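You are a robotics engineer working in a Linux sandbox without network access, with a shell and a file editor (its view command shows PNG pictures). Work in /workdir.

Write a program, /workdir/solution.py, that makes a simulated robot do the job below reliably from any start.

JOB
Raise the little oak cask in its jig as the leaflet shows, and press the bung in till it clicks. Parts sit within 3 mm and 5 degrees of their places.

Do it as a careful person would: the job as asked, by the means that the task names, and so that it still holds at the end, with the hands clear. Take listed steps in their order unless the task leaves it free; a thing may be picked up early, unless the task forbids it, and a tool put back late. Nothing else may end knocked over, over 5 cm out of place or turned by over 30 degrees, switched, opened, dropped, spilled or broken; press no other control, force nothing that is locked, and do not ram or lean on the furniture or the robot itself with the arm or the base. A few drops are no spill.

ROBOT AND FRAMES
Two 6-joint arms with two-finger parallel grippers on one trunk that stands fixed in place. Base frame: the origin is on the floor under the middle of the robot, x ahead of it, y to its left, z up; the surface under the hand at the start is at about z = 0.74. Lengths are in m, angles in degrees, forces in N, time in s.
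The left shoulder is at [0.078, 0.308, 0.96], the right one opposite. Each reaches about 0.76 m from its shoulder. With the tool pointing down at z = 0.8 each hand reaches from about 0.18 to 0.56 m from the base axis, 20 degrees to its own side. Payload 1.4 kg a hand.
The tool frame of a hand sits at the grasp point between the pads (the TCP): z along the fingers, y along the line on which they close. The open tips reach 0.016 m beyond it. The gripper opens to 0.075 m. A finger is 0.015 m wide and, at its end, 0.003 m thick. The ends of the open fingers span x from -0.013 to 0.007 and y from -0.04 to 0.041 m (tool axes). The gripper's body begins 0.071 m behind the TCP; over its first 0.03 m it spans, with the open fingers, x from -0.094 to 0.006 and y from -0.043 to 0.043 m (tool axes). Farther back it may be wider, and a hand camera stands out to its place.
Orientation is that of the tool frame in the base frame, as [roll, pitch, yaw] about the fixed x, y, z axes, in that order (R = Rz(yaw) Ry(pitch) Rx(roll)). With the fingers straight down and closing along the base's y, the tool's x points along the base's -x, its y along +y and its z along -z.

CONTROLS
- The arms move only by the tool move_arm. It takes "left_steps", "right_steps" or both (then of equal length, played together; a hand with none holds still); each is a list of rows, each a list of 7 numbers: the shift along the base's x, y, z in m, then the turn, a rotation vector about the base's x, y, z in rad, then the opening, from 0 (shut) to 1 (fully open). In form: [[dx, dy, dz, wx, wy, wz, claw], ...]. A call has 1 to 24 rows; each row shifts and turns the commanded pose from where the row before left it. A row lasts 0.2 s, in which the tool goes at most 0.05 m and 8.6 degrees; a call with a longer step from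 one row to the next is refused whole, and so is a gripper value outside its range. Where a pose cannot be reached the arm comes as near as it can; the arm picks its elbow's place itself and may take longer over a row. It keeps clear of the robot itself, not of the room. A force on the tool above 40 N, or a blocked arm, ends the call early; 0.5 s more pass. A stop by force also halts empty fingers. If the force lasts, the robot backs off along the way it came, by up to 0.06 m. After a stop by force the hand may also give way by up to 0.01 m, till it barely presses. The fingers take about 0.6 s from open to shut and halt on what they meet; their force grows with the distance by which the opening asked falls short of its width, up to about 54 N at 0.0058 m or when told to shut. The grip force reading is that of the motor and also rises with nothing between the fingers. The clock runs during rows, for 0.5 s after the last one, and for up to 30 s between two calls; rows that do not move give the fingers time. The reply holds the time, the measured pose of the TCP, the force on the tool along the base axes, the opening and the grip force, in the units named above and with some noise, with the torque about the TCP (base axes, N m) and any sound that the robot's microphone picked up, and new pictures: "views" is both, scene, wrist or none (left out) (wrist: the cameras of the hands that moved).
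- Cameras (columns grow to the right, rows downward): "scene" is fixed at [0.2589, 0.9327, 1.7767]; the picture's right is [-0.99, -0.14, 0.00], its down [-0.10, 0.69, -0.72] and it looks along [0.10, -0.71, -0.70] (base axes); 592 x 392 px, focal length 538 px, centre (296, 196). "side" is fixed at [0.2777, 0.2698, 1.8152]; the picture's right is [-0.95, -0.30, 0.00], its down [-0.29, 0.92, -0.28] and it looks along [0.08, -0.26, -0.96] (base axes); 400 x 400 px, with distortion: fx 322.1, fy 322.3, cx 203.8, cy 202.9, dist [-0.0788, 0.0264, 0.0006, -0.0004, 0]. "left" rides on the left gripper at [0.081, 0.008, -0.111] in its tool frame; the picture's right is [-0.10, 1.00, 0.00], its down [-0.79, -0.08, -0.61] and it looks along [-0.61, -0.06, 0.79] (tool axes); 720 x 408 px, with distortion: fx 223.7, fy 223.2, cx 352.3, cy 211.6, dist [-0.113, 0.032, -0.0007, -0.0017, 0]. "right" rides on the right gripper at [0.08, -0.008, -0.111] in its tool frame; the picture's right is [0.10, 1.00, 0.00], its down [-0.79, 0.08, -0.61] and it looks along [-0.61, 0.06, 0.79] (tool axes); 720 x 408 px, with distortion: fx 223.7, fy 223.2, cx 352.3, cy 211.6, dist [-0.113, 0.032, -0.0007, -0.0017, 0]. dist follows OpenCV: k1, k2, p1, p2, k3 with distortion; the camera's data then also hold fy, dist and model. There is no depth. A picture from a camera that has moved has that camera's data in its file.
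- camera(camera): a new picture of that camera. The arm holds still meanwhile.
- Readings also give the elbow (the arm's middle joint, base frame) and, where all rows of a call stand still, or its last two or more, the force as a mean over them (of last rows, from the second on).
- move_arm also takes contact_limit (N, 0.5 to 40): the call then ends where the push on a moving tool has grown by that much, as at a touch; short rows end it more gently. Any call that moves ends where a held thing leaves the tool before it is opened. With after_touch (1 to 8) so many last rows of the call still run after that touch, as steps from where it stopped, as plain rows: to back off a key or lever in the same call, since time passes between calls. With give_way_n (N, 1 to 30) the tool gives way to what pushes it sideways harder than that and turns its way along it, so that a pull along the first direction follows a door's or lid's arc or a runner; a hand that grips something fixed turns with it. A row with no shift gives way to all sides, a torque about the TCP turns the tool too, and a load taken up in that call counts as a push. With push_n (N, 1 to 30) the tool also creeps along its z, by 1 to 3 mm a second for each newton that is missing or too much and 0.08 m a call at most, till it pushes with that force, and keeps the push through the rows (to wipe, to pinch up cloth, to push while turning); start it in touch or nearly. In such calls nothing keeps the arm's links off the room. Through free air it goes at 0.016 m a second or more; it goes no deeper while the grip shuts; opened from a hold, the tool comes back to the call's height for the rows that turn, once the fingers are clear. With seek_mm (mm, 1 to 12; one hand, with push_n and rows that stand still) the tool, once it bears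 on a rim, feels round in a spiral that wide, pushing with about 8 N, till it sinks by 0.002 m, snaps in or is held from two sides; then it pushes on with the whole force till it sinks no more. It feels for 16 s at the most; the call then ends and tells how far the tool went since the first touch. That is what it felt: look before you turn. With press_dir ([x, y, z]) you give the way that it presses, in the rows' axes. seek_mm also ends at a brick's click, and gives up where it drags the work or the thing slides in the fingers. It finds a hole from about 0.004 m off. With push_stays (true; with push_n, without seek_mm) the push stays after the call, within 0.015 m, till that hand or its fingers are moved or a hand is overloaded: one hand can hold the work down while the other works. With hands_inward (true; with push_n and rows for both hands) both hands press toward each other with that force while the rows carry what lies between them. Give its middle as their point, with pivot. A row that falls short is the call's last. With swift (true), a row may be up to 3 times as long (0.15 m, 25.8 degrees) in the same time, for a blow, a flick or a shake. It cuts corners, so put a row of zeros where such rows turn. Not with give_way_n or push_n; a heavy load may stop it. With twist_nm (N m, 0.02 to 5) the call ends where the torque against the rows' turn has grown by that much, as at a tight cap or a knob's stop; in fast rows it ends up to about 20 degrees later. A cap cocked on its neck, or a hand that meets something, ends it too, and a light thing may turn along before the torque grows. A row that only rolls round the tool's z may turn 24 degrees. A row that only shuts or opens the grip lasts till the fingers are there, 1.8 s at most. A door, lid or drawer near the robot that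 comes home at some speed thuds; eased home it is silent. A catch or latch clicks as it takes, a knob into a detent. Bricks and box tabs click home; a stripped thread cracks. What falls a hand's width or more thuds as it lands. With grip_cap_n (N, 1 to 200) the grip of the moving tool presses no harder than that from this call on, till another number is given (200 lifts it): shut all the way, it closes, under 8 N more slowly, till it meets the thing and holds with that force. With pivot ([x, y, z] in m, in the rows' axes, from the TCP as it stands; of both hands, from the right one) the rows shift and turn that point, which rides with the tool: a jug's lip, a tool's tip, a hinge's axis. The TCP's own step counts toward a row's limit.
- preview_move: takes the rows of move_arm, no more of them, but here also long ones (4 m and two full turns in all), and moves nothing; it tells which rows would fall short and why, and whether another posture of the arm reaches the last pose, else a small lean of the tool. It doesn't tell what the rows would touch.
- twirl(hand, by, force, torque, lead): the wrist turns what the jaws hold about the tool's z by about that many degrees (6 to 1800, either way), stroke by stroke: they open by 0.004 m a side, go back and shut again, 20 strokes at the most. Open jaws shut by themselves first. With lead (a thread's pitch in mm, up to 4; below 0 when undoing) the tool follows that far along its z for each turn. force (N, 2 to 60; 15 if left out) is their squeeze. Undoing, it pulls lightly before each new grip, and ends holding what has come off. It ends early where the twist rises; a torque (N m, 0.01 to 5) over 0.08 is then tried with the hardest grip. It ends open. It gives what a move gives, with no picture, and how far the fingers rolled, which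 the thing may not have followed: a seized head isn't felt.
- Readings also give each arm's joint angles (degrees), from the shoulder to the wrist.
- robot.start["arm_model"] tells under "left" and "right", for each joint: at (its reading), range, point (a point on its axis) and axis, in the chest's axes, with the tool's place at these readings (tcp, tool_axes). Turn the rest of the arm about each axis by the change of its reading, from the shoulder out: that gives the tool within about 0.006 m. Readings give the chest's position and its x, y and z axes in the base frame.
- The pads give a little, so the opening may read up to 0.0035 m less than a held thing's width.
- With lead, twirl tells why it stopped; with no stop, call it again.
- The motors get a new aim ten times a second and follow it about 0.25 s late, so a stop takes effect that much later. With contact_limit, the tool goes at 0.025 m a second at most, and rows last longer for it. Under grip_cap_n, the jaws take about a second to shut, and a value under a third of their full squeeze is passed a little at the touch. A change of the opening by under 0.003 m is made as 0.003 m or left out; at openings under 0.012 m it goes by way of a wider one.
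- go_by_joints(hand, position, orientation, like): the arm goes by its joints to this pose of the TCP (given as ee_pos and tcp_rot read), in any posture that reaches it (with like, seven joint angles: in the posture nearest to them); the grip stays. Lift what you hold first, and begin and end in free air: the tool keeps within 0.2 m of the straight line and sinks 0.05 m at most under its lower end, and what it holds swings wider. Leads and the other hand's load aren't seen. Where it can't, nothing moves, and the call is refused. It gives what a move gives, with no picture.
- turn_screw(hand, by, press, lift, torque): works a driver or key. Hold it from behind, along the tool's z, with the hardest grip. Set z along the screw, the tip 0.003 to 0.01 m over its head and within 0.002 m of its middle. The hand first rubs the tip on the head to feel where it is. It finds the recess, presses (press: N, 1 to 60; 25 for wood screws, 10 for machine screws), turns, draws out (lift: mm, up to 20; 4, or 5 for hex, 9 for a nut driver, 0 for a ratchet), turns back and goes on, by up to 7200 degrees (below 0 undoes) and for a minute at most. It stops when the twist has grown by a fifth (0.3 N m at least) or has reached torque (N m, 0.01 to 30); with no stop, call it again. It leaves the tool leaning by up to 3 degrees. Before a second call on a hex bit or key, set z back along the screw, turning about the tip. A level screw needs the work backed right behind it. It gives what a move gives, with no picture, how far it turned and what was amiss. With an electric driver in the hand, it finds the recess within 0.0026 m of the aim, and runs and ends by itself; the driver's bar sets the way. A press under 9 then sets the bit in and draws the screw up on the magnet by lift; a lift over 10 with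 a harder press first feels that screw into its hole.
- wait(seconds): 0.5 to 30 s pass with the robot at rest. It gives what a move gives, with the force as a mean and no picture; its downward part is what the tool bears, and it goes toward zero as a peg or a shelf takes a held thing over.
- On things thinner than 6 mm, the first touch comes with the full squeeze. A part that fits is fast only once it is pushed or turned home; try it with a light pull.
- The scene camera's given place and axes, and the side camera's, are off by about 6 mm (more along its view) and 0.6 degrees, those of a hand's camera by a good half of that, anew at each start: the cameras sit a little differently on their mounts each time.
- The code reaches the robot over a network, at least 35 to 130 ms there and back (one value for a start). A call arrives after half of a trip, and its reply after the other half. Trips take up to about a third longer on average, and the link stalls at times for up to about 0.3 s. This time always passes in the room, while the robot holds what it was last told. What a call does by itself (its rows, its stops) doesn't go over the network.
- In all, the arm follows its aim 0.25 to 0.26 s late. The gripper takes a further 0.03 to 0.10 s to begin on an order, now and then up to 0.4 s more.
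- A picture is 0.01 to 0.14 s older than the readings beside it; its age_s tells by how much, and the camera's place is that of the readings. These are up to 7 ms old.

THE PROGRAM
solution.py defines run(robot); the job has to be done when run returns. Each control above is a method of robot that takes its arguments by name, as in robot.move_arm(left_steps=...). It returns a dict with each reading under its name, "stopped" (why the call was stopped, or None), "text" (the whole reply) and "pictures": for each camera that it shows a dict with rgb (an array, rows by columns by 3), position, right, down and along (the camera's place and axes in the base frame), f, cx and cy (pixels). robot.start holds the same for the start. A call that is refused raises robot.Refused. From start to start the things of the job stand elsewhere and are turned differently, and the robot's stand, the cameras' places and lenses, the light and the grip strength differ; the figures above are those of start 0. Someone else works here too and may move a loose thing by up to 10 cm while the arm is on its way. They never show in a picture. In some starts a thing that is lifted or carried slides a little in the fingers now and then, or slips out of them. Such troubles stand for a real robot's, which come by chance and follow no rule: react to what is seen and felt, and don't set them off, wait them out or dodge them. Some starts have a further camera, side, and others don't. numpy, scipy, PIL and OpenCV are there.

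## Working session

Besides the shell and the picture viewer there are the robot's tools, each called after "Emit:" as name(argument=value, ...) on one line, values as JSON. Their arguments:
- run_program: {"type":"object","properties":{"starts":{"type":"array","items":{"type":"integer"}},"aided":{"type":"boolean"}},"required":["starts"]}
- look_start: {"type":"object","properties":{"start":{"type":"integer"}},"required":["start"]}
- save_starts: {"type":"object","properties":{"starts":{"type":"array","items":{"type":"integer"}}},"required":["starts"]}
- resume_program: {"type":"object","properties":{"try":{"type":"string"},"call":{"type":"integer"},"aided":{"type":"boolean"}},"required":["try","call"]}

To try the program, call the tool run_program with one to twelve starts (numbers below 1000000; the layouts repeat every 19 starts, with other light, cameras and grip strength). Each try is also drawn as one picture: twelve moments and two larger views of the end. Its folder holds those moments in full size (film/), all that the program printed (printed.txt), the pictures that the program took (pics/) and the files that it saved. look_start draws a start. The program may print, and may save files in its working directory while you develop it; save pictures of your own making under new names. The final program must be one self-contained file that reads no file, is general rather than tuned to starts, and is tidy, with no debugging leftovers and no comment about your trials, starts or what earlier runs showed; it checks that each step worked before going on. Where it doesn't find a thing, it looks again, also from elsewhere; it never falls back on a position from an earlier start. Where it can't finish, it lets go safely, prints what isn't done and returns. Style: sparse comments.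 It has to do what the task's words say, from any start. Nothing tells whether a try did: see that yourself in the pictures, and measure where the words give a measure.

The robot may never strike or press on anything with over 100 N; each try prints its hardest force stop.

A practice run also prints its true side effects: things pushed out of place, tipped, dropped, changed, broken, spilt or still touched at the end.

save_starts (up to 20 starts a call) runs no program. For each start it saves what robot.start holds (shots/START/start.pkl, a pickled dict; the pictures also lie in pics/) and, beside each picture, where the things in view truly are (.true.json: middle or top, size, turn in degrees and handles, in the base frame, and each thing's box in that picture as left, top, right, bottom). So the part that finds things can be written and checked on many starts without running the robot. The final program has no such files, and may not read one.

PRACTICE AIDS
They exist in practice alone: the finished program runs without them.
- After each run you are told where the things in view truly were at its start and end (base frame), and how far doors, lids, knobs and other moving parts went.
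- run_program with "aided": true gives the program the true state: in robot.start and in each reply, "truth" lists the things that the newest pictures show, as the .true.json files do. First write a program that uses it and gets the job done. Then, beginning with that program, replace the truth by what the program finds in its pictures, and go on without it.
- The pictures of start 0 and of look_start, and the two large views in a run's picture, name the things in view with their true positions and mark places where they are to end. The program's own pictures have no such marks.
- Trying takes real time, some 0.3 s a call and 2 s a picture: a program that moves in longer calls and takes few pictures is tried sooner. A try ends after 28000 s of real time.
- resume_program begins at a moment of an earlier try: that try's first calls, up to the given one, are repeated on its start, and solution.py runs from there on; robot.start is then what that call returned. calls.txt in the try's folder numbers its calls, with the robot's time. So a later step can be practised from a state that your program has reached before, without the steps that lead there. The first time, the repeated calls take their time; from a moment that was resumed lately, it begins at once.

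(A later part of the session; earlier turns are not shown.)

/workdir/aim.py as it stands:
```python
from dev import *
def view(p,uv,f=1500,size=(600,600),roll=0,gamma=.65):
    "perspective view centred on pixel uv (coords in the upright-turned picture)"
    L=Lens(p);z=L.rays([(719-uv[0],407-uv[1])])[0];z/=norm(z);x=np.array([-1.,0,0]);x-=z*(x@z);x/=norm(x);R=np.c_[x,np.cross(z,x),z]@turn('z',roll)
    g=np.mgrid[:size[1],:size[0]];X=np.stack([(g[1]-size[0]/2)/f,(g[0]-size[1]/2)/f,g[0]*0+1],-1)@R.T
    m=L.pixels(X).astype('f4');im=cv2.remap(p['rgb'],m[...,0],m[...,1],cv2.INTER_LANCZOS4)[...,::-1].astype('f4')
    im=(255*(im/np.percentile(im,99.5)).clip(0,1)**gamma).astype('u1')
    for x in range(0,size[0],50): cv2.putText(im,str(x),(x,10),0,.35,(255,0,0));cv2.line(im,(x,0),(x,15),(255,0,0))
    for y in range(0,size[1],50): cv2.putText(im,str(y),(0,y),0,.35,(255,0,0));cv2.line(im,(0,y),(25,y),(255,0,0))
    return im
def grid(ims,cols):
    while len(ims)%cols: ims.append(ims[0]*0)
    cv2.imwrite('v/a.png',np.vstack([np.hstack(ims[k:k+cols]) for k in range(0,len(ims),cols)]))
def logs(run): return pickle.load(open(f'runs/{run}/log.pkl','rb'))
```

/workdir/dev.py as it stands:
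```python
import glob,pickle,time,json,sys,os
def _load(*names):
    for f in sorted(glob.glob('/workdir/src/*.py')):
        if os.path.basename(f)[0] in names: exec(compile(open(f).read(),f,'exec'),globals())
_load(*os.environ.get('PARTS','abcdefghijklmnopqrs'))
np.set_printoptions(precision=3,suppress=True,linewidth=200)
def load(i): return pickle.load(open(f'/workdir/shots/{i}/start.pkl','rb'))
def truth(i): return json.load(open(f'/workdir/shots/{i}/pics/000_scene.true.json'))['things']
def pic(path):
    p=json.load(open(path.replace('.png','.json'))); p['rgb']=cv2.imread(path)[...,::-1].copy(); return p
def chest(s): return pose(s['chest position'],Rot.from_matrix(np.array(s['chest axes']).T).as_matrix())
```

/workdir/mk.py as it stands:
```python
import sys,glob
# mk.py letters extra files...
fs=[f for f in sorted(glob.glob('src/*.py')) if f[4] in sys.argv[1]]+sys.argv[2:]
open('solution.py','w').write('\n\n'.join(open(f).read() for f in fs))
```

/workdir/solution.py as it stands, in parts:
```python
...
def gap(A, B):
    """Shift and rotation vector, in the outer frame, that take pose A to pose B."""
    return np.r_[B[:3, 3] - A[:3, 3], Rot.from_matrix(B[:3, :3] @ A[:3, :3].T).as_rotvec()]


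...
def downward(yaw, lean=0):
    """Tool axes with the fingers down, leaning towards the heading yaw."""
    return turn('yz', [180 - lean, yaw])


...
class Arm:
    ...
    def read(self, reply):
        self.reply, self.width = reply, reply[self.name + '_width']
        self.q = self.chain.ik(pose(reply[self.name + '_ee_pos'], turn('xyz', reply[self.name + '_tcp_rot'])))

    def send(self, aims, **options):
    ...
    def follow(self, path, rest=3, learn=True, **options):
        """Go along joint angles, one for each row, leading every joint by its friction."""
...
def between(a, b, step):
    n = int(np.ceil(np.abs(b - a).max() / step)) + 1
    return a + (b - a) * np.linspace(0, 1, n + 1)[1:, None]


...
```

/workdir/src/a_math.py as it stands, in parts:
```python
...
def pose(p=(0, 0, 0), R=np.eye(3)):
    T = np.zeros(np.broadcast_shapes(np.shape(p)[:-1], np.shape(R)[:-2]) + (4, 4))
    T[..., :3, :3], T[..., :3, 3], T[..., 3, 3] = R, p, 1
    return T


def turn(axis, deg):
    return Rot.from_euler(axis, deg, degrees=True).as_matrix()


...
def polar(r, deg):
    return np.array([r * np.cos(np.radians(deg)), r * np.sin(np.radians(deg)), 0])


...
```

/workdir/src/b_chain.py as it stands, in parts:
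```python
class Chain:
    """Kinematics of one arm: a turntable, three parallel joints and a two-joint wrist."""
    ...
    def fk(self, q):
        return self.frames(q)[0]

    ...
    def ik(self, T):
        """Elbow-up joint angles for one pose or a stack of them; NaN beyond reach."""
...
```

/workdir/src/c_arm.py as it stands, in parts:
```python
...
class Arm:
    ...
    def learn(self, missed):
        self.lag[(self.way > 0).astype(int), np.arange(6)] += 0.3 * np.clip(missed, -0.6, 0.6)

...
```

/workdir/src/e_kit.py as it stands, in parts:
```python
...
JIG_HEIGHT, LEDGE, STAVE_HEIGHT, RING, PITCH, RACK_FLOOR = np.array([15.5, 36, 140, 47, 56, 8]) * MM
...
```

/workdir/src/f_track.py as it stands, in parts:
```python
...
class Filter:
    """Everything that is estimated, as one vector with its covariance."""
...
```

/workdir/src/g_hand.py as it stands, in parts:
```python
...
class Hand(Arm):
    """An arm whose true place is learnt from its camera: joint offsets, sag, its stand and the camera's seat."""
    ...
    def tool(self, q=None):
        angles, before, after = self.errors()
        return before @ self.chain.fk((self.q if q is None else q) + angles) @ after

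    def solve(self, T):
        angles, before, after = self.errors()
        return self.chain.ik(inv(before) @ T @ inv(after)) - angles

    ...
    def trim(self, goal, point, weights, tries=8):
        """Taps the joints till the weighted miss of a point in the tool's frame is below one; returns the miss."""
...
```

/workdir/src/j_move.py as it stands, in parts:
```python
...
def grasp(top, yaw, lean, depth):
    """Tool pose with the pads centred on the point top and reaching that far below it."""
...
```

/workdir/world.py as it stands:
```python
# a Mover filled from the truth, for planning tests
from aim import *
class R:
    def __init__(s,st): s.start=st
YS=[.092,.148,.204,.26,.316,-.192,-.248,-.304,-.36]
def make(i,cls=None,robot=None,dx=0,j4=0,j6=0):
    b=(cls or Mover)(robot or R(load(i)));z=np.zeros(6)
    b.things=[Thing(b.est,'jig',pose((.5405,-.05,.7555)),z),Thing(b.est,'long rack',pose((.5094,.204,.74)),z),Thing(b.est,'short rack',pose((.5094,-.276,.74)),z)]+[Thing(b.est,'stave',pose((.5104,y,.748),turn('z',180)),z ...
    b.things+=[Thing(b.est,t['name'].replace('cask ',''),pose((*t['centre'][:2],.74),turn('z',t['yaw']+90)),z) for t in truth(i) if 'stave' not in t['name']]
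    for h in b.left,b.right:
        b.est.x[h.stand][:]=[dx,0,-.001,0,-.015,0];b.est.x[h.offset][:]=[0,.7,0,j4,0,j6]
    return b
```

```bash
cd /workdir && export OMP_NUM_THREADS=1 && cat > t5.py <<'E'
from world import *
for dx,j4,j6 in[(-.022,-5.6,0),(0,0,0)]:
 for tilt in (0,4):
  b=make(0,dx=dx,j4=j4,j6=j6);jig=b.things[0].T;print('dx',dx,'tilt',tilt)
  staves=b.all('stave');leans=range(0,61,10)
  for hand in b.left,:
    for side in(90,-90):
      G=np.array([grasp((-.0006,0,.14),side,l,.013) for l in leans]);print(hand.name,side,list(leans))
      def f(T):
        q=hand.solve(T)
        return ' '.join('%3d/%3d/%4d '%(a[2],a[3],a[5]) if np.isfinite(a[2]) else '      .      ' for a in q)
      for s in staves[:5]:
        print('  pick %5.2f'%s.T[1,3],f(s.T@pose(R=turn('y',tilt))@G))
      for az in(20,60,100) if side<0 else (260,220,180):
        S=jig@pose(polar(RING,az),turn('z',az))@pose(R=turn('y',-tilt*np.sign(np.cos(np.radians(az+20)))))
        print('  slot %5d'%az,f(S@G))
E
python3 t5.py; cat t2.py; for s in 1 2 3 9 12 14; do echo; done; python3 t2.py 2>&1 | tail -30
```

```text
dx -0.022 tilt 0
left 90 [0, 10, 20, 30, 40, 50, 60]
  pick  0.09       .             .        28/ 86/ -66   45/ 75/ -68   55/ 67/ -70   63/ 59/ -70   69/ 51/ -70 
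  pick  0.15       .        33/ 89/ -70   44/ 81/ -73   52/ 75/ -75   58/ 71/ -78   62/ 67/ -80   65/ 64/ -83 
  pick  0.20  39/ 88/ -73   46/ 84/ -77   51/ 80/ -80   54/ 78/ -83   57/ 77/ -86   58/ 77/ -91   57/ 80/ -96 
  pick  0.26  49/ 84/ -80   51/ 82/ -83   52/ 82/ -87   52/ 83/ -91   52/ 85/ -95   49/ 89/-101   44/ 96/-109 
  pick  0.32  53/ 82/ -87   52/ 83/ -90   50/ 86/ -94   46/ 89/ -98   41/ 95/-104   32/104/-111        .      
  slot   260       .             .             .             .             .        48/ 34/  23   67/ 12/  19 
  slot   220       .             .             .             .        53/ 40/  -9   74/ 17/  -8   88/ -2/  -6 
  slot   180       .             .             .             .        31/ 67/ -51   54/ 48/ -49   67/ 30/ -44 
left -90 [0, 10, 20, 30, 40, 50, 60]
  pick  0.09  28/ 94/ 109        .             .             .             .             .             .      
  pick  0.15  44/ 86/ 103   31/ 95/ 106        .             .             .             .             .      
  pick  0.20  51/ 83/  96   45/ 88/ 100   36/ 95/ 104        .             .             .             .      
  pick  0.26  53/ 82/  89   51/ 84/  93   47/ 88/  97   42/ 93/ 102   33/101/ 107        .             .      
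  pick  0.32  51/ 83/  83   52/ 83/  86   52/ 83/  90   50/ 85/  94   48/ 89/  99   44/ 95/ 105   35/105/ 114 
  slot    20       .             .             .             .             .        22/ 52/ -32   54/ 23/ -27 
  slot    60       .             .             .             .        49/ 41/   0   72/ 18/   0   87/ -2/   0 
  slot   100       .             .             .             .        45/ 54/  39   65/ 35/  37   78/ 15/  32 
dx -0.022 tilt 4
left 90 [0, 10, 20, 30, 40, 50, 60]
  pick  0.09       .        38/ 81/ -63   52/ 71/ -66   61/ 64/ -68   68/ 57/ -69   74/ 50/ -70   79/ 42/ -70 
  pick  0.15  45/ 82/ -67   54/ 75/ -69   61/ 69/ -72   66/ 65/ -75   71/ 61/ -77   74/ 58/ -80   76/ 55/ -82 
  pick  0.20  57/ 76/ -73   62/ 72/ -76   65/ 70/ -79   68/ 68/ -83   70/ 67/ -86   70/ 68/ -91   69/ 71/ -96 
  pick  0.26  64/ 73/ -79   66/ 72/ -83   67/ 72/ -87   67/ 73/ -91   66/ 75/ -96   63/ 79/-102   59/ 87/-110 
  pick  0.32  67/ 72/ -86   66/ 73/ -90   65/ 75/ -94   62/ 79/ -99   58/ 84/-105   52/ 92/-112   42/104/-122 
  slot   260       .             .             .             .        19/ 59/  26   56/ 29/  24   73/  8/  21 
  slot   220       .             .             .             .        56/ 38/ -10   76/ 16/  -9   90/ -3/  -8 
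  slot   180       .             .             .        26/ 74/ -52   51/ 54/ -51   65/ 39/ -49   76/ 23/ -45 
left -90 [0, 10, 20, 30, 40, 50, 60]
  pick  0.09  51/ 79/ 110   37/ 90/ 113        .             .             .             .             .      
  pick  0.15  61/ 74/ 103   53/ 82/ 107   42/ 91/ 111   15/110/ 117        .             .             .      
  pick  0.20  66/ 72/  96   61/ 77/ 100   55/ 83/ 105   47/ 90/ 110   35/102/ 116        .             .      
  pick  0.26  67/ 72/  89   66/ 74/  93   63/ 77/  97   59/ 82/ 102   53/ 88/ 108   45/ 98/ 116   29/114/ 126 
  pick  0.32  66/ 72/  82   66/ 72/  86   66/ 73/  90   65/ 75/  94   63/ 79/  99   59/ 84/ 106   53/ 94/ 115 
  slot    20       .             .             .             .             .        43/ 39/ -33   62/ 17/ -29 
  slot    60       .             .             .             .        49/ 41/   0   72/ 18/   0   86/ -2/  -1 
  slot   100       .             .             .        32/ 67/  40   58/ 45/  39   73/ 28/  37   85/ 10/  33 
dx 0 tilt 0
left 90 [0, 10, 20, 30, 40, 50, 60]
  pick  0.09       .        33/ 82/ -63   48/ 71/ -65   58/ 63/ -67   66/ 56/ -69   73/ 49/ -69   79/ 41/ -69 
  pick  0.15  41/ 82/ -66   50/ 75/ -69   58/ 69/ -72   64/ 64/ -75   69/ 60/ -77   72/ 57/ -80   75/ 54/ -82 
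  pick  0.20  54/ 76/ -73   59/ 72/ -76   63/ 69/ -79   66/ 67/ -83   68/ 66/ -86   69/ 67/ -91   68/ 69/ -96 
  pick  0.26  61/ 72/ -79   63/ 71/ -83   64/ 71/ -87   64/ 72/ -91   64/ 74/ -96   62/ 78/-102   58/ 85/-110 
  pick  0.32  65/ 71/ -86   64/ 72/ -90   62/ 75/ -94   60/ 78/ -99   56/ 83/-104   50/ 90/-112   42/101/-121 
  slot   260       .             .             .             .        24/ 53/  27   58/ 25/  24   74/  4/  21 
  slot   220       .             .             .        30/ 57/  -8   63/ 30/  -8   81/  9/  -7   94/-10/  -5 
  slot   180       .             .             .             .        49/ 53/ -50   65/ 37/ -48   77/ 20/ -43 
left -90 [0, 10, 20, 30, 40, 50, 60]
  pick  0.09  48/ 78/ 110   31/ 91/ 113        .             .             .             .             .      
  pick  0.15  58/ 74/ 103   50/ 81/ 107   38/ 91/ 111        .             .             .             .      
  pick  0.20  63/ 72/  96   59/ 76/ 100   52/ 82/ 105   44/ 90/ 110   31/102/ 116        .             .      
  pick  0.26  65/ 71/  89   63/ 73/  93   60/ 77/  97   56/ 81/ 102   51/ 88/ 108   43/ 97/ 115   30/111/ 125 
  pick  0.32  63/ 72/  82   64/ 72/  86   64/ 73/  90   63/ 74/  94   61/ 78/  99   58/ 83/ 106   52/ 92/ 115 
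  slot    20       .             .             .             .             .        46/ 34/ -31   65/ 12/ -26 
  slot    60       .             .             .        19/ 62/   1   61/ 30/   1   80/  9/   1   93/-10/   1 
  slot   100       .             .             .        29/ 66/  42   56/ 44/  41   72/ 27/  38   84/  9/  33 
dx 0 tilt 4
left 90 [0, 10, 20, 30, 40, 50, 60]
  pick  0.09  40/ 79/ -60   53/ 69/ -62   63/ 60/ -65   71/ 53/ -67   77/ 47/ -68   83/ 40/ -69   88/ 32/ -69 
  pick  0.15  58/ 70/ -65   65/ 64/ -69   71/ 59/ -71   76/ 55/ -74   80/ 51/ -77   83/ 48/ -79   85/ 46/ -82 
  pick  0.20  68/ 66/ -72   72/ 63/ -75   75/ 60/ -79   77/ 58/ -82   79/ 58/ -86   79/ 59/ -91   78/ 61/ -97 
  pick  0.26  74/ 63/ -79   75/ 62/ -83   76/ 62/ -87   76/ 63/ -91   75/ 66/ -96   73/ 70/-102   69/ 77/-111 
  pick  0.32  76/ 62/ -86   76/ 64/ -90   74/ 66/ -94   72/ 69/ -99   68/ 74/-105   63/ 82/-113   56/ 93/-123 
  slot   260       .             .             .             .        42/ 42/  28   65/ 20/  26   79/  0/  22 
  slot   220       .             .             .        36/ 54/  -8   65/ 28/  -8   83/  7/  -8   96/-11/  -7 
  slot   180       .             .             .        46/ 58/ -50   62/ 43/ -50   74/ 29/ -48   84/ 13/ -44 
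left -90 [0, 10, 20, 30, 40, 50, 60]
  pick  0.09  63/ 68/ 111   52/ 78/ 114   36/ 91/ 119        .             .             .             .      
  pick  0.15  71/ 65/ 104   64/ 71/ 108   56/ 80/ 112   44/ 90/ 118   18/109/ 125        .             .      
  pick  0.20  75/ 63/  97   71/ 67/ 101   66/ 73/ 105   60/ 80/ 111   51/ 89/ 117   38/102/ 126        .      
  pick  0.26  77/ 62/  89   75/ 64/  93   72/ 68/  98   69/ 72/ 103   64/ 78/ 109   58/ 87/ 117   48/100/ 127 
  pick  0.32  75/ 63/  82   76/ 63/  86   76/ 64/  90   75/ 66/  94   73/ 69/ 100   69/ 75/ 107   64/ 84/ 116 
  slot    20       .             .             .             .        28/ 51/ -34   57/ 27/ -32   72/  6/ -28 
  slot    60       .             .             .             .        60/ 31/   0   79/  9/   0   93/-10/   0 
  slot   100       .             .             .        48/ 54/  41   66/ 37/  41   80/ 20/  39   90/  3/  35 
from aim import *
from scipy.optimize import least_squares
def fit(c,nom,D,terms,show=False):
    M0=twist(np.median([np.r_[(inv(nom)@d['M'])[:3,3],Rot.from_matrix((inv(nom)@d['M'])[:3,:3]).as_rotvec()] for d in D],0));M0=nom@M0
    Q=np.array([d['q'] for d in D]);W=np.array([d['way'] for d in D]);G=np.array([load_torque(c,q) for q in Q]);Ts=np.array([d['T'] for d in D])
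    size={'off':(6,4),'shift':(3,.02),'tilt':(2,.05),'sag':(6,.3),'way':(6,.5),'scale':(6,.02),'mrot':(3,.006),'mshift':(3,.01),'sgn':(6,.5),'trot':(3,.05),'len':(2,.005),'sin':(12,1),'yaw':(1,.05)}
    sg=np.concatenate([[size[t][1]]*size[t][0] for t in terms])
    def un(x):
        x=x*sg;o={t:np.zeros(n) for t,(n,_) in size.items()};k=0
        for t in terms: o[t]=x[k:k+size[t][0]];k+=size[t][0]
        return o
    def res(x):
        o=un(x);q=Q+o['off']+o['sag']*G+o['way']*W+o['scale']*(Q-Q.mean(0))+o['sgn']*np.tanh(G/.05)+o['sin'][:6]*np.sin(np.radians(Q))+o['sin'][6:]*np.cos(np.radians(Q))
        T,p,a=c.frames(q);T[:,:3,3]+=o['len'][0]*(p[:,2]-p[:,1])/.264+o['len'][1]*(p[:,3]-p[:,2])/.252
        B=pose(c.point[0])@twist(np.r_[o['shift'],o['tilt'],o['yaw']])@pose(-c.point[0])
        T=B@T@twist(np.r_[0,0,0,o['trot']])@M0@twist(np.r_[o['mshift'],o['mrot']])
        E=inv(T)@Ts;at=np.array([0,0,.2]);return np.c_[(E[:,:3,:3]@at+E[:,:3,3]-at)*1e3,np.degrees(Rot.from_matrix(E[:,:3,:3]).as_rotvec())]
    r=least_squares(lambda x:np.r_[(res(x)/[.5,.5,.5,.15,.15,.15]).ravel(),x],np.zeros(len(sg)),loss='soft_l1')
    if show: print({t:(un(r.x)[t]*(1e3 if t in('shift','mshift','len') else 57.3 if t in('tilt','mrot','trot','yaw') else 1)).round(2).tolist() for t in terms},np.sqrt((res(r.x)**2).mean(0)).round(2))
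    return res(r.x)
A=[(s,h,*v) for s in(1,2,3,9,12,14) for h,v in pickle.load(open(f'cal_{s}.pkl','rb')).items()]
if __name__=='__main__':
  for terms in sys.argv[1:]:
    show=terms.endswith('!');terms=terms.strip('!').split(',')
    R=np.vstack([fit(c,nom,D,terms,show) for s,h,c,nom,D in A]);print(terms,np.sqrt((R**2).mean(0)).round(2),np.median(np.abs(R),0).round(2))
```

```bash
cd /workdir && cat exp/e3.py t3.py; ls runs runs/010*; head -c 1500 runs/010*/calls.txt
```

```text
def run(robot):
    logged(robot)
    try: job(robot)
    finally: dump(robot)
def job(robot):
    a=Arm(robot,'right')
    q=a.chain.ik(pose((.46,-.1,1.0),downward(30,35)))
    a.follow(between(a.q,q,3))
    base=a.q.copy()
    for j in range(6):
        out=[];u=base.copy();d=[.07,.2,.2,.15,.12,.12][j]
        for s in [1]*22+[-1]*30+[1]*8:
            u=u.copy();u[j]+=s*d;a.send([u]*3);out.append((u[j]-base[j],a.q[j]-base[j]))
        NOTE.append(('stair',j,np.array(out)))
    for j in range(6):
        out=[];base=a.q.copy();a.send([base]*3)
        for s in (1,-1):
          for amp in np.array([1.2,1.4,1.6,1.8,2.0,2.3,2.6,3,3.5])*FRICTION[j]:
            for rep in range(2):
                b=a.q.copy();u=b.copy();u[j]+=s*amp;a.send([u,b,b,b]);out.append((s*amp,a.q[j]-b[j]))
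        NOTE.append(('pulse',j,np.array(out)))
from calib import *
def zoomed(p,cam,th,at,f=1000,size=(480,400),draw=True):
    pc=Picture(p);L=pc.lens;z=apply(inv(cam),at);z/=norm(z);x=np.cross(z,cam[2,:3]);x/=norm(x);R=np.c_[x,np.cross(z,x),z]
    g=np.mgrid[:size[1],:size[0]];X=np.stack([(g[1]-size[0]/2)/f,(g[0]-size[1]/2)/f,g[0]*0+1],-1)@R.T
    m=L.pixels(X).astype('f4');im=cv2.remap(p['rgb'],m[...,0],m[...,1],cv2.INTER_LANCZOS4)[...,::-1].astype('f4');im=(255*(im/np.percentile(im,99.5)).clip(0,1)**.8).astype('u1')
    sc=Scene(L,cam,[(t.mesh,t.T) for t in th])
    for i,t in enumerate(th):
        if not draw or getattr(t,'kind','')=='fingers': continue
        o=sc.outline(i)
        if len(o['X']):
            d,s=pc.edges(o,2);P=apply(inv(cam)@t.T,o['X'])@R;uv=P[:,:2]/P[:,2:]*f+np.array(size)/2
            for u,ok in zip(uv,(s>.3)&(abs(d)<1.3)):
                if abs(u).max()<2000: cv2.circle(im,tuple(np.round(u*8).astype(int)),9,(255,0,0) if ok else (0,0,255),-1,16,3)
    return im
if __name__=='__main__':
  ims=[]
  for s,h,k in [(3,'right',17),(14,'right',19),(9,'left',21),(1,'left',17),(2,'right',19),(12,'right',17)]:
    st,LOG,NOTE=logs(f'009_start{s}');C=pickle.load(open(f'cal_{s}.pkl','rb'));n=[n for n in NOTE if n[0]=='shot' and n[1]==h][k];p=LOG[n[2]][2]['pictures'][h];cam=C[h][2][k]['T']
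    th=[t for t in loose(Filter(),truth(s)) if t.kind=='large hoop'];t=min(th,key=lambda t:norm(t.T[:3,3]-cam[:3,3]));ims.append(zoomed(p,cam,[t],t.T[:3,3]))
  grid(ims,3)
runs:
002_start16
003_start16
004_start7
005_start5
005_start7
006_start5
006_start7
007_start7
008_start7
009_start1
009_start12
009_start14
009_start2
009_start3
009_start9
010_start3

runs/010_start3:
calls.txt
film
film.png
log.pkl
pics
printed.txt
solution.py
1 4.4 s move_arm
2 5.5 s move_arm
3 6.7 s move_arm
4 7.8 s move_arm
5 9.0 s move_arm
6 10.1 s move_arm
7 11.3 s move_arm
8 12.4 s move_arm
9 13.6 s move_arm
10 14.7 s move_arm
11 15.8 s move_arm
12 17.0 s move_arm
13 18.1 s move_arm
14 19.3 s move_arm
15 20.4 s move_arm
16 21.6 s move_arm
17 22.7 s move_arm
18 23.9 s move_arm
19 25.0 s move_arm
20 26.1 s move_arm
21 27.3 s move_arm
22 28.4 s move_arm
23 29.6 s move_arm
24 30.7 s move_arm
25 31.9 s move_arm
26 33.0 s move_arm
27 34.2 s move_arm
28 35.3 s move_arm
29 36.5 s move_arm
30 37.6 s move_arm
31 38.7 s move_arm
32 39.9 s move_arm
33 41.0 s move_arm
34 42.2 s move_arm
35 43.3 s move_arm
36 44.5 s move_arm
37 45.6 s move_arm
38 46.8 s move_arm
39 47.9 s move_arm
40 49.1 s move_arm
41 50.2 s move_arm
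42 51.4 s move_arm
43 52.5 s move_arm
44 53.7 s move_arm
45 54.8 s move_arm
46 56.0 s move_arm
47 57.1 s move_arm
48 58.3 s move_arm
49 59.4 s move_arm
50 60.5 s move_arm
51 61.7 s move_arm
52 62.8 s move_arm
53 64.0 s move_arm
54 65.1 s move_arm
55 66.3 s move_arm
56 67.4 s move_arm
57 68.5 s move_arm
58 69.7 s move_arm
59 70.8 s move_arm
60 72.0 s move_arm
61 73.1 s move_arm
62 74.3 s move_arm
63 75.4 s move_arm
64 76.6 s move_arm
65 77.7 s move_arm
66 78.9 s move_arm
67 80.0 s move_arm
68 81.2 s move_arm
69 82.3 s move_arm
70 83.5 s move_arm
71 84.6 s move_arm
72 85.7 s move_arm
73 86.9 s move_arm
74 88.0 s move_arm
75 89.2 s move_arm
76 90.3 s move_arm
77 91.6 s move_arm
78 92.8 s move_arm
79 93.9 s move_arm
80 95.0 s mov
```

```bash
cd /workdir && export OMP_NUM_THREADS=1 && cat > exp/log.py <<'E'
import pickle,time
np.set_printoptions(precision=3,suppress=True,linewidth=200)
LOG=[];NOTE=[]
def logged(robot):
    def wrap_(f):
        def g(**k):
            r=f(**k);LOG.append((k,{a:b for a,b in r.items() if a!='pictures'}));return r
        return g
    robot.move_arm=wrap_(robot.move_arm)
def dump(robot):
    pickle.dump((None,LOG,NOTE),open('log.pkl','wb'))
E
cat > exp/e4.py <<'E'
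def run(robot):
    logged(robot)
    try: job(robot)
    finally: dump(robot)
def job(robot):
    a=Hand(robot,'right',Filter());rng=np.random.default_rng(0)
    T0=pose((.42,-.16,1.0),downward(30,35));q0=a.solve(T0)
    a.learn(a.follow(between(a.q,q0,3)))
    W=np.diag([1/.0005,1/.001,1/.001,1/.02,1/.02,1/.03])
    for k in range(14):
        q=q0+rng.uniform(-5,5,6);m=a.follow(between(a.q,q,1.5));NOTE.append(('follow',m,a.lag.copy()));a.learn(m)
        goal=a.tool(q);h=[]
        tap=a.tap
        def spy(c):
            b=a.q.copy();tap(c);h.append((c,a.q-b,gap(a.tool()@pose((0,0,.1)),goal@pose((0,0,.1)))))
        a.tap=spy;first=gap(a.tool()@pose((0,0,.1)),goal@pose((0,0,.1)));r=a.trim(goal,(0,0,.1),W,8);a.tap=tap
        NOTE.append(('trim',first,h,r))
    for name,amps in [('c1.0',[1.0]*12),('c1.3',[1.3]*12),('d1.8',np.linspace(1.8,.8,20)),('d2.4',np.linspace(2.4,.8,20)),('slow',np.repeat(np.linspace(1.3,.6,10),2))]:
        for k in range(8):
            q=q0+rng.uniform(-4,4,6);a.follow(between(a.q,q,1.5),rest=1);mid=q+a.lag.mean(0)
            sg=(-1)**(np.arange(len(amps))//(2 if name=='slow' else 1))
            b=a.motor-q
            a.send([mid+s*m*STICTION*[1,1,-1,-1,1,1] for s,m in zip(sg,amps)]+[mid]*3);NOTE.append(('dither',name,b,a.motor-q,a.motor-mid))
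E
python3 mk.py abcdefgh exp/log.py exp/e4.py && python3 -c "import ast;ast.parse(open('solution.py').read())"
```

```text
(no output)
```

Emit:
run_program(starts=[3], aided=true)

```text
start 3: the program ran to its end; ended at 401 s after 170 calls; force stops 0; side effects: none; picture: runs/011_start3/film.png
truly, at the start (base frame, m): small hoop middle [0.41, 0.145, 0.748], turned -92.0 degrees; large hoop middle [0.382, -0.25, 0.747], turned -89.0 degrees; large hoop middle [0.421, 0.335, 0.747], turned -93.0 degrees; small hoop middle [0.382, -0.393, 0.748], turned -103.0 degrees; cask bottom middle [0.402, 0.03, 0.757], turned -89.0 degrees; oak stave middle [0.508, 0.092, 0.818], turned -90.0 degrees; oak stave middle [0.508, 0.148, 0.818], turned -90.0 degrees; oak stave middle [0.508, 0.204, 0.818], turned -90.0 degrees; oak stave middle [0.508, 0.26, 0.818], turned -90.0 degrees; oak stave middle [0.508, 0.316, 0.818], turned -90.0 degrees; oak stave middle [0.508, -0.192, 0.818], turned -90.0 degrees; oak stave middle [0.508, -0.248, 0.818], turned -90.0 degrees; oak stave middle [0.508, -0.304, 0.818], turned -90.0 degrees; oak stave middle [0.508, -0.36, 0.818], turned -90.0 degrees; cask head middle [0.401, -0.101, 0.754], turned -94.0 degrees; bung middle [0.591, -0.471, 0.754], turned -57.0 degrees
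truly, at the end (base frame, m): small hoop middle [0.41, 0.145, 0.748], turned -92.0 degrees; large hoop middle [0.382, -0.25, 0.747], turned -89.0 degrees; large hoop middle [0.421, 0.335, 0.747], turned -93.0 degrees; small hoop middle [0.382, -0.393, 0.748], turned -103.0 degrees; cask bottom middle [0.402, 0.03, 0.757], turned -89.0 degrees; oak stave middle [0.508, 0.092, 0.818], turned -90.0 degrees; oak stave middle [0.508, 0.148, 0.818], turned -90.0 degrees; oak stave middle [0.508, 0.204, 0.818], turned -90.0 degrees; oak stave middle [0.508, 0.26, 0.818], turned -90.0 degrees; oak stave middle [0.508, 0.316, 0.818], turned -90.0 degrees; oak stave middle [0.508, -0.192, 0.818], turned -90.0 degrees; oak stave middle [0.508, -0.248, 0.818], turned -90.0 degrees; oak stave middle [0.508, -0.304, 0.818], turned -90.0 degrees; oak stave middle [0.508, -0.36, 0.818], turned -90.0 degrees; cask head middle [0.401, -0.101, 0.754], turned -94.0 degrees; bung middle [0.591, -0.471, 0.754], turned -57.0 degrees
```

```bash
cd /workdir && export OMP_NUM_THREADS=1 && cat > t6.py <<'E'
from aim import *
np.set_printoptions(precision=2)
_,LOG,NOTE=logs('011_start3');U=np.array([1e3]*3+[57.3]*3)
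print(np.array([n[1] for n in NOTE if n[0]=='follow']));print([n[2] for n in NOTE if n[0]=='follow'][-1])
for n in [n for n in NOTE if n[0]=='trim'][4:11]:
    print('first',n[1]*U,round(n[3],2))
    for c,d,g in n[2]: print('   ',c,d,g*U)
print([(len(n[2]),round(n[3],1)) for n in NOTE if n[0]=='trim'])
for name in['c1.0','c1.3','d1.8','d2.4','slow']:
    A=np.array([n[4] for n in NOTE if n[0]=='dither' and n[1]==name]);B=np.array([n[2] for n in NOTE if n[0]=='dither' and n[1]==name]);print(name,A.mean(0),A.std(0),B.std(0))
E
python3 t6.py
```

```text
[[ 0.07  0.44 -0.54  0.05 -0.11 -0.06]
 [ 0.   -0.73 -0.02 -0.11 -0.17 -0.09]
 [-0.02 -0.09  0.41 -0.33 -0.12 -0.19]
 [-0.22 -0.17 -0.55  0.33 -0.22 -0.16]
 [ 0.09  0.   -0.24  0.33  0.19  0.11]
 [-0.06  0.    0.2   0.05 -0.12  0.09]
 [-0.21 -0.35  0.11 -0.18 -0.12  0.  ]
 [ 0.14  0.27  0.   -0.21  0.03  0.18]
 [-0.08 -0.13  0.08 -0.3   0.17  0.  ]
 [ 0.09  0.1  -0.15  0.11 -0.04  0.17]
 [ 0.12 -0.26 -0.13  0.23  0.23  0.12]
 [ 0.11 -0.24  0.22 -0.2   0.06  0.03]
 [-0.02  0.   -0.49  0.06  0.    0.  ]
 [-0.16 -0.13 -0.04 -0.17  0.04 -0.29]]
[[-0.6  -1.07 -1.24 -0.99 -0.77 -0.5 ]
 [ 0.6   0.87  0.93  0.86  0.7   0.62]]
first [-0.24 -0.31  1.35 -0.12 -0.03 -0.1 ] 1.64
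    [0.  0.  0.  0.  0.  0.1] [ 0.    0.   -0.05  0.02  0.    0.  ] [-0.38 -0.36  1.11 -0.13 -0.01 -0.1 ]
    [0.   0.   0.   0.   0.   0.22] [ 0.    0.01 -0.01  0.    0.    0.25] [-0.35 -0.55  1.12 -0.23 -0.07  0.13]
    [0.   0.   0.   0.   0.   0.02] [ 0.    0.   -0.    0.    0.    0.04] [-0.34 -0.58  1.12 -0.24 -0.07  0.16]
    [ 0.    0.    0.    0.    0.   -0.01] [ 0.    0.03 -0.03  0.    0.   -0.07] [-0.5  -0.56  1.12 -0.21 -0.05  0.1 ]
    [0.   0.   0.   0.   0.   0.18] [ 0.    0.   -0.04  0.04  0.    0.2 ] [-0.48 -0.72  0.92 -0.29 -0.09  0.28]
    [0.   0.   0.   0.   0.   0.03] [ 0.    0.01 -0.01  0.    0.    0.02] [-0.51 -0.74  0.91 -0.29 -0.09  0.29]
    [0.   0.   0.   0.   0.   0.04] [ 0.    0.    0.08 -0.03  0.    0.09] [-0.15 -0.68  1.38 -0.31 -0.17  0.38]
    [ 0.   0.   0.   0.   0.  -0.3] [ 0.    0.   -0.06  0.02  0.   -0.56] [-0.59 -0.39  1.06 -0.11 -0.   -0.13]
first [-1.2  -0.32 -0.62  0.09  0.18 -0.06] 0.57
    [0.   0.   0.   0.23 0.   0.18] [ 0.03  0.03 -0.01  0.01  0.    0.35] [-0.99 -0.76 -0.44 -0.08  0.04  0.19]
    [0.   0.   0.   0.21 0.   0.  ] [0.   0.   0.03 0.19 0.   0.  ] [ 0.09 -0.33  0.39  0.01 -0.17  0.19]
first [ 1.21 -0.62  2.14  0.26 -0.35 -0.2 ] 1.03
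    [ 0.   -0.35  0.    0.    0.26  0.  ] [ 0.   -0.29 -0.01  0.    0.11  0.  ] [ 0.53 -0.34  0.11  0.25 -0.04 -0.15]
    [ 0.   0.   0.   0.   0.  -0.6] [ 0.    0.    0.    0.03  0.09 -0.61] [ 0.31  0.5   0.19  0.58  0.1  -0.66]
first [ 0.46  1.25 -1.36  0.03  0.1  -0.03] 1.71
    [0.   0.   0.   0.   0.   0.05] [ 0.    0.   -0.    0.02  0.    0.01] [ 0.57  1.28 -1.3   0.04  0.08 -0.02]
    [ 0.    0.    0.    0.    0.   -0.06] [ 0.    0.    0.01 -0.01  0.    0.  ] [ 0.56  1.28 -1.27  0.03  0.08 -0.02]
    [ 0.    0.    0.    0.    0.   -0.05] [ 0.    0.    0.1  -0.1   0.   -0.09] [ 0.5   1.33 -0.85  0.08  0.11 -0.09]
    [0.   0.   0.   0.   0.   0.07] [ 0.  0.  0. -0.  0.  0.] [ 0.49  1.32 -0.86  0.08  0.11 -0.09]
    [0.   0.   0.   0.   0.   0.08] [ 0.    0.   -0.09  0.04  0.    0.17] [ 0.32  1.12 -1.39 -0.02  0.1   0.05]
    [0.  0.  0.  0.  0.  0.1] [ 0.    0.    0.08 -0.06  0.    0.  ] [ 0.42  1.16 -0.97 -0.01  0.08  0.05]
    [0.   0.   0.   0.   0.   0.03] [0. 0. 0. 0. 0. 0.] [ 0.42  1.16 -0.97 -0.01  0.08  0.05]
    [0.   0.   0.   0.   0.   0.03] [ 0.    0.   -0.02  0.    0.    0.01] [ 0.33  1.12 -1.1  -0.03  0.1   0.06]
first [ 1.73 -0.97  1.16 -0.04 -0.39 -0.17] 0.65
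    [ 0.    0.    0.   -0.27  0.29  0.  ] [ 0.    0.   -0.09 -0.28  0.44  0.  ] [-0.79  0.43 -0.09  0.22  0.07  0.05]
    [0.   0.   0.   0.   0.   0.98] [ 0.    0.    0.04 -0.07  0.    1.25] [-0.5  -0.46  0.1  -0.39 -0.12  1.12]
    [ 0.    0.    0.    0.    0.   -0.08] [ 0.    0.   -0.02  0.    0.   -0.04] [-0.6  -0.46 -0.01 -0.38 -0.1   1.09]
    [0.   0.   0.   0.   0.   0.02] [ 0.    0.   -0.01  0.    0.    0.03] [-0.63 -0.49 -0.06 -0.39 -0.09  1.12]
    [0.   0.   0.   0.   0.   0.03] [ 0.    0.   -0.02  0.    0.    0.04] [-0.73 -0.55 -0.18 -0.42 -0.08  1.16]
    [0.   0.   0.   0.   0.   0.09] [ 0.    0.   -0.    0.    0.02  0.05] [-0.76 -0.53 -0.21 -0.43 -0.08  1.21]
    [0.   0.   0.   0.   0.   0.11] [ 0.    0.   -0.07  0.02  0.    0.  ] [-1.02 -0.6  -0.61 -0.45 -0.04  1.21]
    [ 0.    0.    0.    0.24  0.   -0.67] [ 0.    0.    0.11  0.1   0.02 -0.77] [-0.16  0.34  0.31  0.   -0.11  0.55]
first [-0.27  0.98  0.05  0.1   0.12 -0.02] 0.51
    [ 0.   0.   0.   0.  -0.2  0. ] [ 0.    0.    0.02  0.   -0.25  0.  ] [ 0.24 -0.07  0.07 -0.09  0.04 -0.16]
first [-0.58 -0.23  2.08 -0.05 -0.16 -0.12] 1.22
    [ 0.   -0.27  0.    0.    0.    0.4 ] [ 0.   -0.31 -0.04  0.03  0.    0.49] [-0.37 -0.55 -0.5  -0.43 -0.02  0.25]
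    [ 0.    0.    0.    0.    0.   -0.06] [ 0.   -0.02 -0.03  0.04  0.    0.  ] [-0.3  -0.53 -0.73 -0.43 -0.02  0.25]
    [ 0.    0.    0.    0.    0.   -0.12] [ 0.   -0.05  0.08 -0.07  0.   -0.07] [-0.32 -0.48 -0.76 -0.41  0.05  0.2 ]
    [ 0.    0.    0.    0.    0.   -0.05] [ 0.   -0.01  0.    0.    0.   -0.02] [-0.33 -0.47 -0.84 -0.4   0.06  0.18]
    [ 0.    0.    0.    0.    0.   -0.03] [ 0.    0.    0.    0.    0.   -0.04] [-0.34 -0.44 -0.84 -0.38  0.08  0.15]
[(8, np.float64(3.5)), (6, np.float64(1.0)), (5, np.float64(1.1)), (8, np.float64(0.8)), (8, np.float64(1.6)), (2, np.float64(0.6)), (2, np.float64(1.0)), (8, np.float64(1.7)), (8, np.float64(0.6)), (1, np.float64(0.5)), (5, np.float64(1.2)), (1, np.float64(1.0)), (3, np.float64(0.9)), (2, np.float64(0.5))]
c1.0 [ 0.05  0.08  0.34 -0.13  0.12  0.09] [0.12 0.2  0.27 0.17 0.17 0.18] [0.21 0.15 0.22 0.19 0.2  0.22]
c1.3 [ 0.09  0.08  0.37 -0.07  0.2   0.08] [0.12 0.18 0.12 0.14 0.1  0.09] [0.21 0.14 0.2  0.22 0.13 0.13]
d1.8 [ 0.07  0.18  0.46 -0.36  0.2   0.06] [0.11 0.16 0.26 0.15 0.08 0.1 ] [0.19 0.19 0.24 0.23 0.1  0.2 ]
d2.4 [-0.02  0.02  1.03 -0.06 -0.1  -0.14] [0.07 0.16 0.21 0.17 0.07 0.1 ] [0.25 0.13 0.32 0.3  0.3  0.13]
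slow [ 0.09  0.05  0.6  -0.26  0.23  0.05] [0.08 0.08 0.23 0.22 0.09 0.1 ] [0.3  0.16 0.2  0.17 0.14 0.16]
```

```bash
cd /workdir && export OMP_NUM_THREADS=1 && cat > t6.py <<'E'
from aim import *
_,LOG,NOTE=logs('011_start3')
print(LOG[20][1])
s=load(3);c=Chain(s['arm_model']['right'],pose(s['chest position']))
Q=np.array([c.ik(pose(r['right_ee_pos'],turn('xyz',r['right_tcp_rot']))) for k,r in LOG]);J=np.array([r['right_joint angles'] for k,r in LOG])[:,c.USED]
print((Q-J).mean(0),(Q-J).std(0))
E=np.array([gap(c.fk(j),pose(r['right_ee_pos'],turn('xyz',r['right_tcp_rot']))) for j,(k,r) in zip(J,LOG)])*([1e3]*3+[57.3]*3);print(E.mean(0),E.std(0))
L=np.array([[*r['left_ee_pos'],*r['left_tcp_rot'],*r['left_joint angles']] for k,r in LOG]);print(L[5:12]*np.r_[[1e3]*3,[1]*10])
print({k:v for k,v in s['pictures']['left'].items() if k!='rgb'})
E
python3 t6.py
```

```text
{'stopped': None, 'text': "time_s: 35.6\nleft_ee_pos: [0.2877, 0.4244, 0.9775]\nleft_tcp_rot: [179.8, -0.6, -179.6]\nleft_ft_force: [-0.5, -0.9, -0.3]\nleft_mean force: [-0.02, -0.03, 0.1]\nleft_wrist_torque: [-0.01, 0.0, -0.01]\nleft_width: 0.075\nleft_grip_force: 0.0\nleft_joint angles: [-24.4, 6.3, 0.0, 98.7, 75.5, 90.4, -24.0]\nleft_elbow: [0.1039, 0.3198, 1.222]\nright_ee_pos: [0.4142, -0.1465, 1.0241]\nright_tcp_rot: [-175.8, 40.3, -147.0]\nright_ft_force: [-0.3, 0.1, -0.2]\nright_mean force: [-0.47, -0.23, -0.24]\nright_wrist_torque: [0.02, 0.0, -0.02]\nright_width: 0.075\nright_grip_force: 0.1\nright_joint angles: [23.3, -1.9, 0.0, 103.0, 38.4, 87.9, -7.4]\nright_elbow: [0.0699, -0.296, 1.224]\nright joints allow a turn about the tool's z of: [130.0, -110.0]\nchest position: [0.0002, -0.0002, 0.96]\nchest axes: [[1.0, 0.0, 0.0], [0.0, 1.0, 0.0], [0.0, 0.0, 1.0]]", 'time_s': 35.6, 'left_ee_pos': [0.2877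, 0.4244, 0.9775], 'left_tcp_rot': [179.8, -0.6, -179.6], 'left_ft_force': [-0.5, -0.9, -0.3], 'left_mean force': [-0.02, -0.03, 0.1], 'left_wrist_torque': [-0.01, 0.0, -0.01], 'left_width': 0.075, 'left_grip_force': 0.0, 'left_joint angles': [-24.4, 6.3, 0.0, 98.7, 75.5, 90.4, -24.0], 'left_elbow': [0.1039, 0.3198, 1.222], 'right_ee_pos': [0.4142, -0.1465, 1.0241], 'right_tcp_rot': [-175.8, 40.3, -147.0], 'right_ft_force': [-0.3, 0.1, -0.2], 'right_mean force': [-0.47, -0.23, -0.24], 'right_wrist_torque': [0.02, 0.0, -0.02], 'right_width': 0.075, 'right_grip_force': 0.1, 'right_joint angles': [23.3, -1.9, 0.0, 103.0, 38.4, 87.9, -7.4], 'right_elbow': [0.0699, -0.296, 1.224], "right joints allow a turn about the tool's z of": [130.0, -110.0], 'chest position': [0.0002, -0.0002, 0.96], 'chest axes': [[1.0, 0.0, 0.0], [0.0, 1.0, 0.0], [0.0, 0.0, 1.0]], 'truth': [{'name': 'small hoop', 'centre': [0.41, 0.145, 0.748], 'size': [0.108, 0.108, 0.016], 'yaw': -92.0, 'tilt': 0, 'foot_top_z': [0.74, 0.756]}, {'name': 'large hoop', 'centre': [0.382, -0.25, 0.747], 'size': [0.118, 0.118, 0.014], 'yaw': -89.0, 'tilt': 0, 'foot_top_z': [0.74, 0.754]}, {'name': 'large hoop', 'centre': [0.421, 0.335, 0.747], 'size': [0.118, 0.118, 0.014], 'yaw': -93.0, 'tilt': 0, 'foot_top_z': [0.74, 0.754]}, {'name': 'small hoop', 'centre': [0.382, -0.393, 0.748], 'size': [0.108, 0.108, 0.016], 'yaw': -103.0, 'tilt': 0, 'foot_top_z': [0.74, 0.756]}, {'name': 'cask bottom', 'centre': [0.402, 0.03, 0.757], 'size': [0.084, 0.084, 0.034], 'yaw': -89.0, 'tilt': 0, 'foot_top_z': [0.74, 0.774]}, {'name': 'oak stave', 'centre': [0.508, 0.092, 0.818], 'size': [0.041, 0.019, 0.14], 'yaw': -90.0, 'tilt': 0, 'foot_top_z': [0.748, 0.888]}, {'name': 'oak stave', 'centre': [0.508, 0.148, 0.818], 'size': [0.041, 0.019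, 0.14], 'yaw': -90.0, 'tilt': 0, 'foot_top_z': [0.748, 0.888]}, {'name': 'oak stave', 'centre': [0.508, 0.204, 0.818], 'size': [0.041, 0.019, 0.14], 'yaw': -90.0, 'tilt': 0, 'foot_top_z': [0.748, 0.888]}, {'name': 'oak stave', 'centre': [0.508, 0.26, 0.818], 'size': [0.041, 0.019, 0.14], 'yaw': -90.0, 'tilt': 0, 'foot_top_z': [0.748, 0.888]}, {'name': 'oak stave', 'centre': [0.508, 0.316, 0.818], 'size': [0.041, 0.019, 0.14], 'yaw': -90.0, 'tilt': 0, 'foot_top_z': [0.748, 0.888]}, {'name': 'oak stave', 'centre': [0.508, -0.192, 0.818], 'size': [0.041, 0.019, 0.14], 'yaw': -90.0, 'tilt': 0, 'foot_top_z': [0.748, 0.888]}, {'name': 'oak stave', 'centre': [0.508, -0.248, 0.818], 'size': [0.041, 0.019, 0.14], 'yaw': -90.0, 'tilt': 0, 'foot_top_z': [0.748, 0.888]}, {'name': 'oak stave', 'centre': [0.508, -0.304, 0.818], 'size': [0.041, 0.019, 0.14], 'yaw': -90.0, 'tilt': 0, 'foot_top_z': [0.748, 0.888]}, {'name': 'oak stave', 'centre': [0.508, -0.36, 0.818], 'size': [0.041, 0.019, 0.14], 'yaw': -90.0, 'tilt': 0, 'foot_top_z': [0.748, 0.888]}, {'name': 'cask head', 'centre': [0.401, -0.101, 0.754], 'size': [0.105, 0.105, 0.029], 'yaw': -94.0, 'tilt': 0, 'foot_top_z': [0.74, 0.769]}, {'name': 'bung', 'centre': [0.591, -0.471, 0.754], 'size': [0.028, 0.028, 0.028], 'yaw': -57.0, 'tilt': 0, 'foot_top_z': [0.74, 0.768]}]}
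[ 0.046 -0.008  0.012  0.05   0.032  0.037] [0.039 0.041 0.058 0.056 0.056 0.049]
[-0.202  0.218 -0.057 -0.006  0.003  0.003] [0.221 0.216 0.277 0.04  0.055 0.054]
[[ 287.7  424.4  977.5  179.8   -0.6 -179.6  -24.4    6.2    0.    98.7   75.5   90.4  -24. ]
 [ 287.7  424.4  977.5  179.8   -0.6 -179.6  -24.4    6.2    0.    98.7   75.5   90.4  -24. ]
 [ 287.7  424.4  977.5  179.8   -0.6 -179.6  -24.4    6.2    0.    98.7   75.5   90.4  -24. ]
 [ 287.7  424.4  977.5  179.8   -0.6 -179.6  -24.4    6.2    0.    98.7   75.5   90.4  -24. ]
 [ 287.7  424.4  977.5  179.8   -0.6 -179.6  -24.4    6.2    0.    98.7   75.5   90.4  -24. ]
 [ 287.7  424.4  977.5  179.8   -0.6 -179.6  -24.4    6.2    0.    98.7   75.5   90.4  -24. ]
 [ 287.7  424.4  977.5  179.8   -0.6 -179.6  -24.4    6.2    0.    98.7   75.5   90.4  -24. ]]
{'position': array([0.209, 0.431, 1.089]), 'right': array([0.09 , 0.996, 0.004]), 'down': array([ 0.794, -0.075,  0.603]), 'along': array([ 0.601, -0.051, -0.797]), 'f': 223.7, 'cx': 352.3, 'cy': 211.6, 'fy': 223.2, 'dist': array([-0.113,  0.032, -0.001, -0.002,  0.   ]), 'model': 'radial', 'age_s': 0.03}
```

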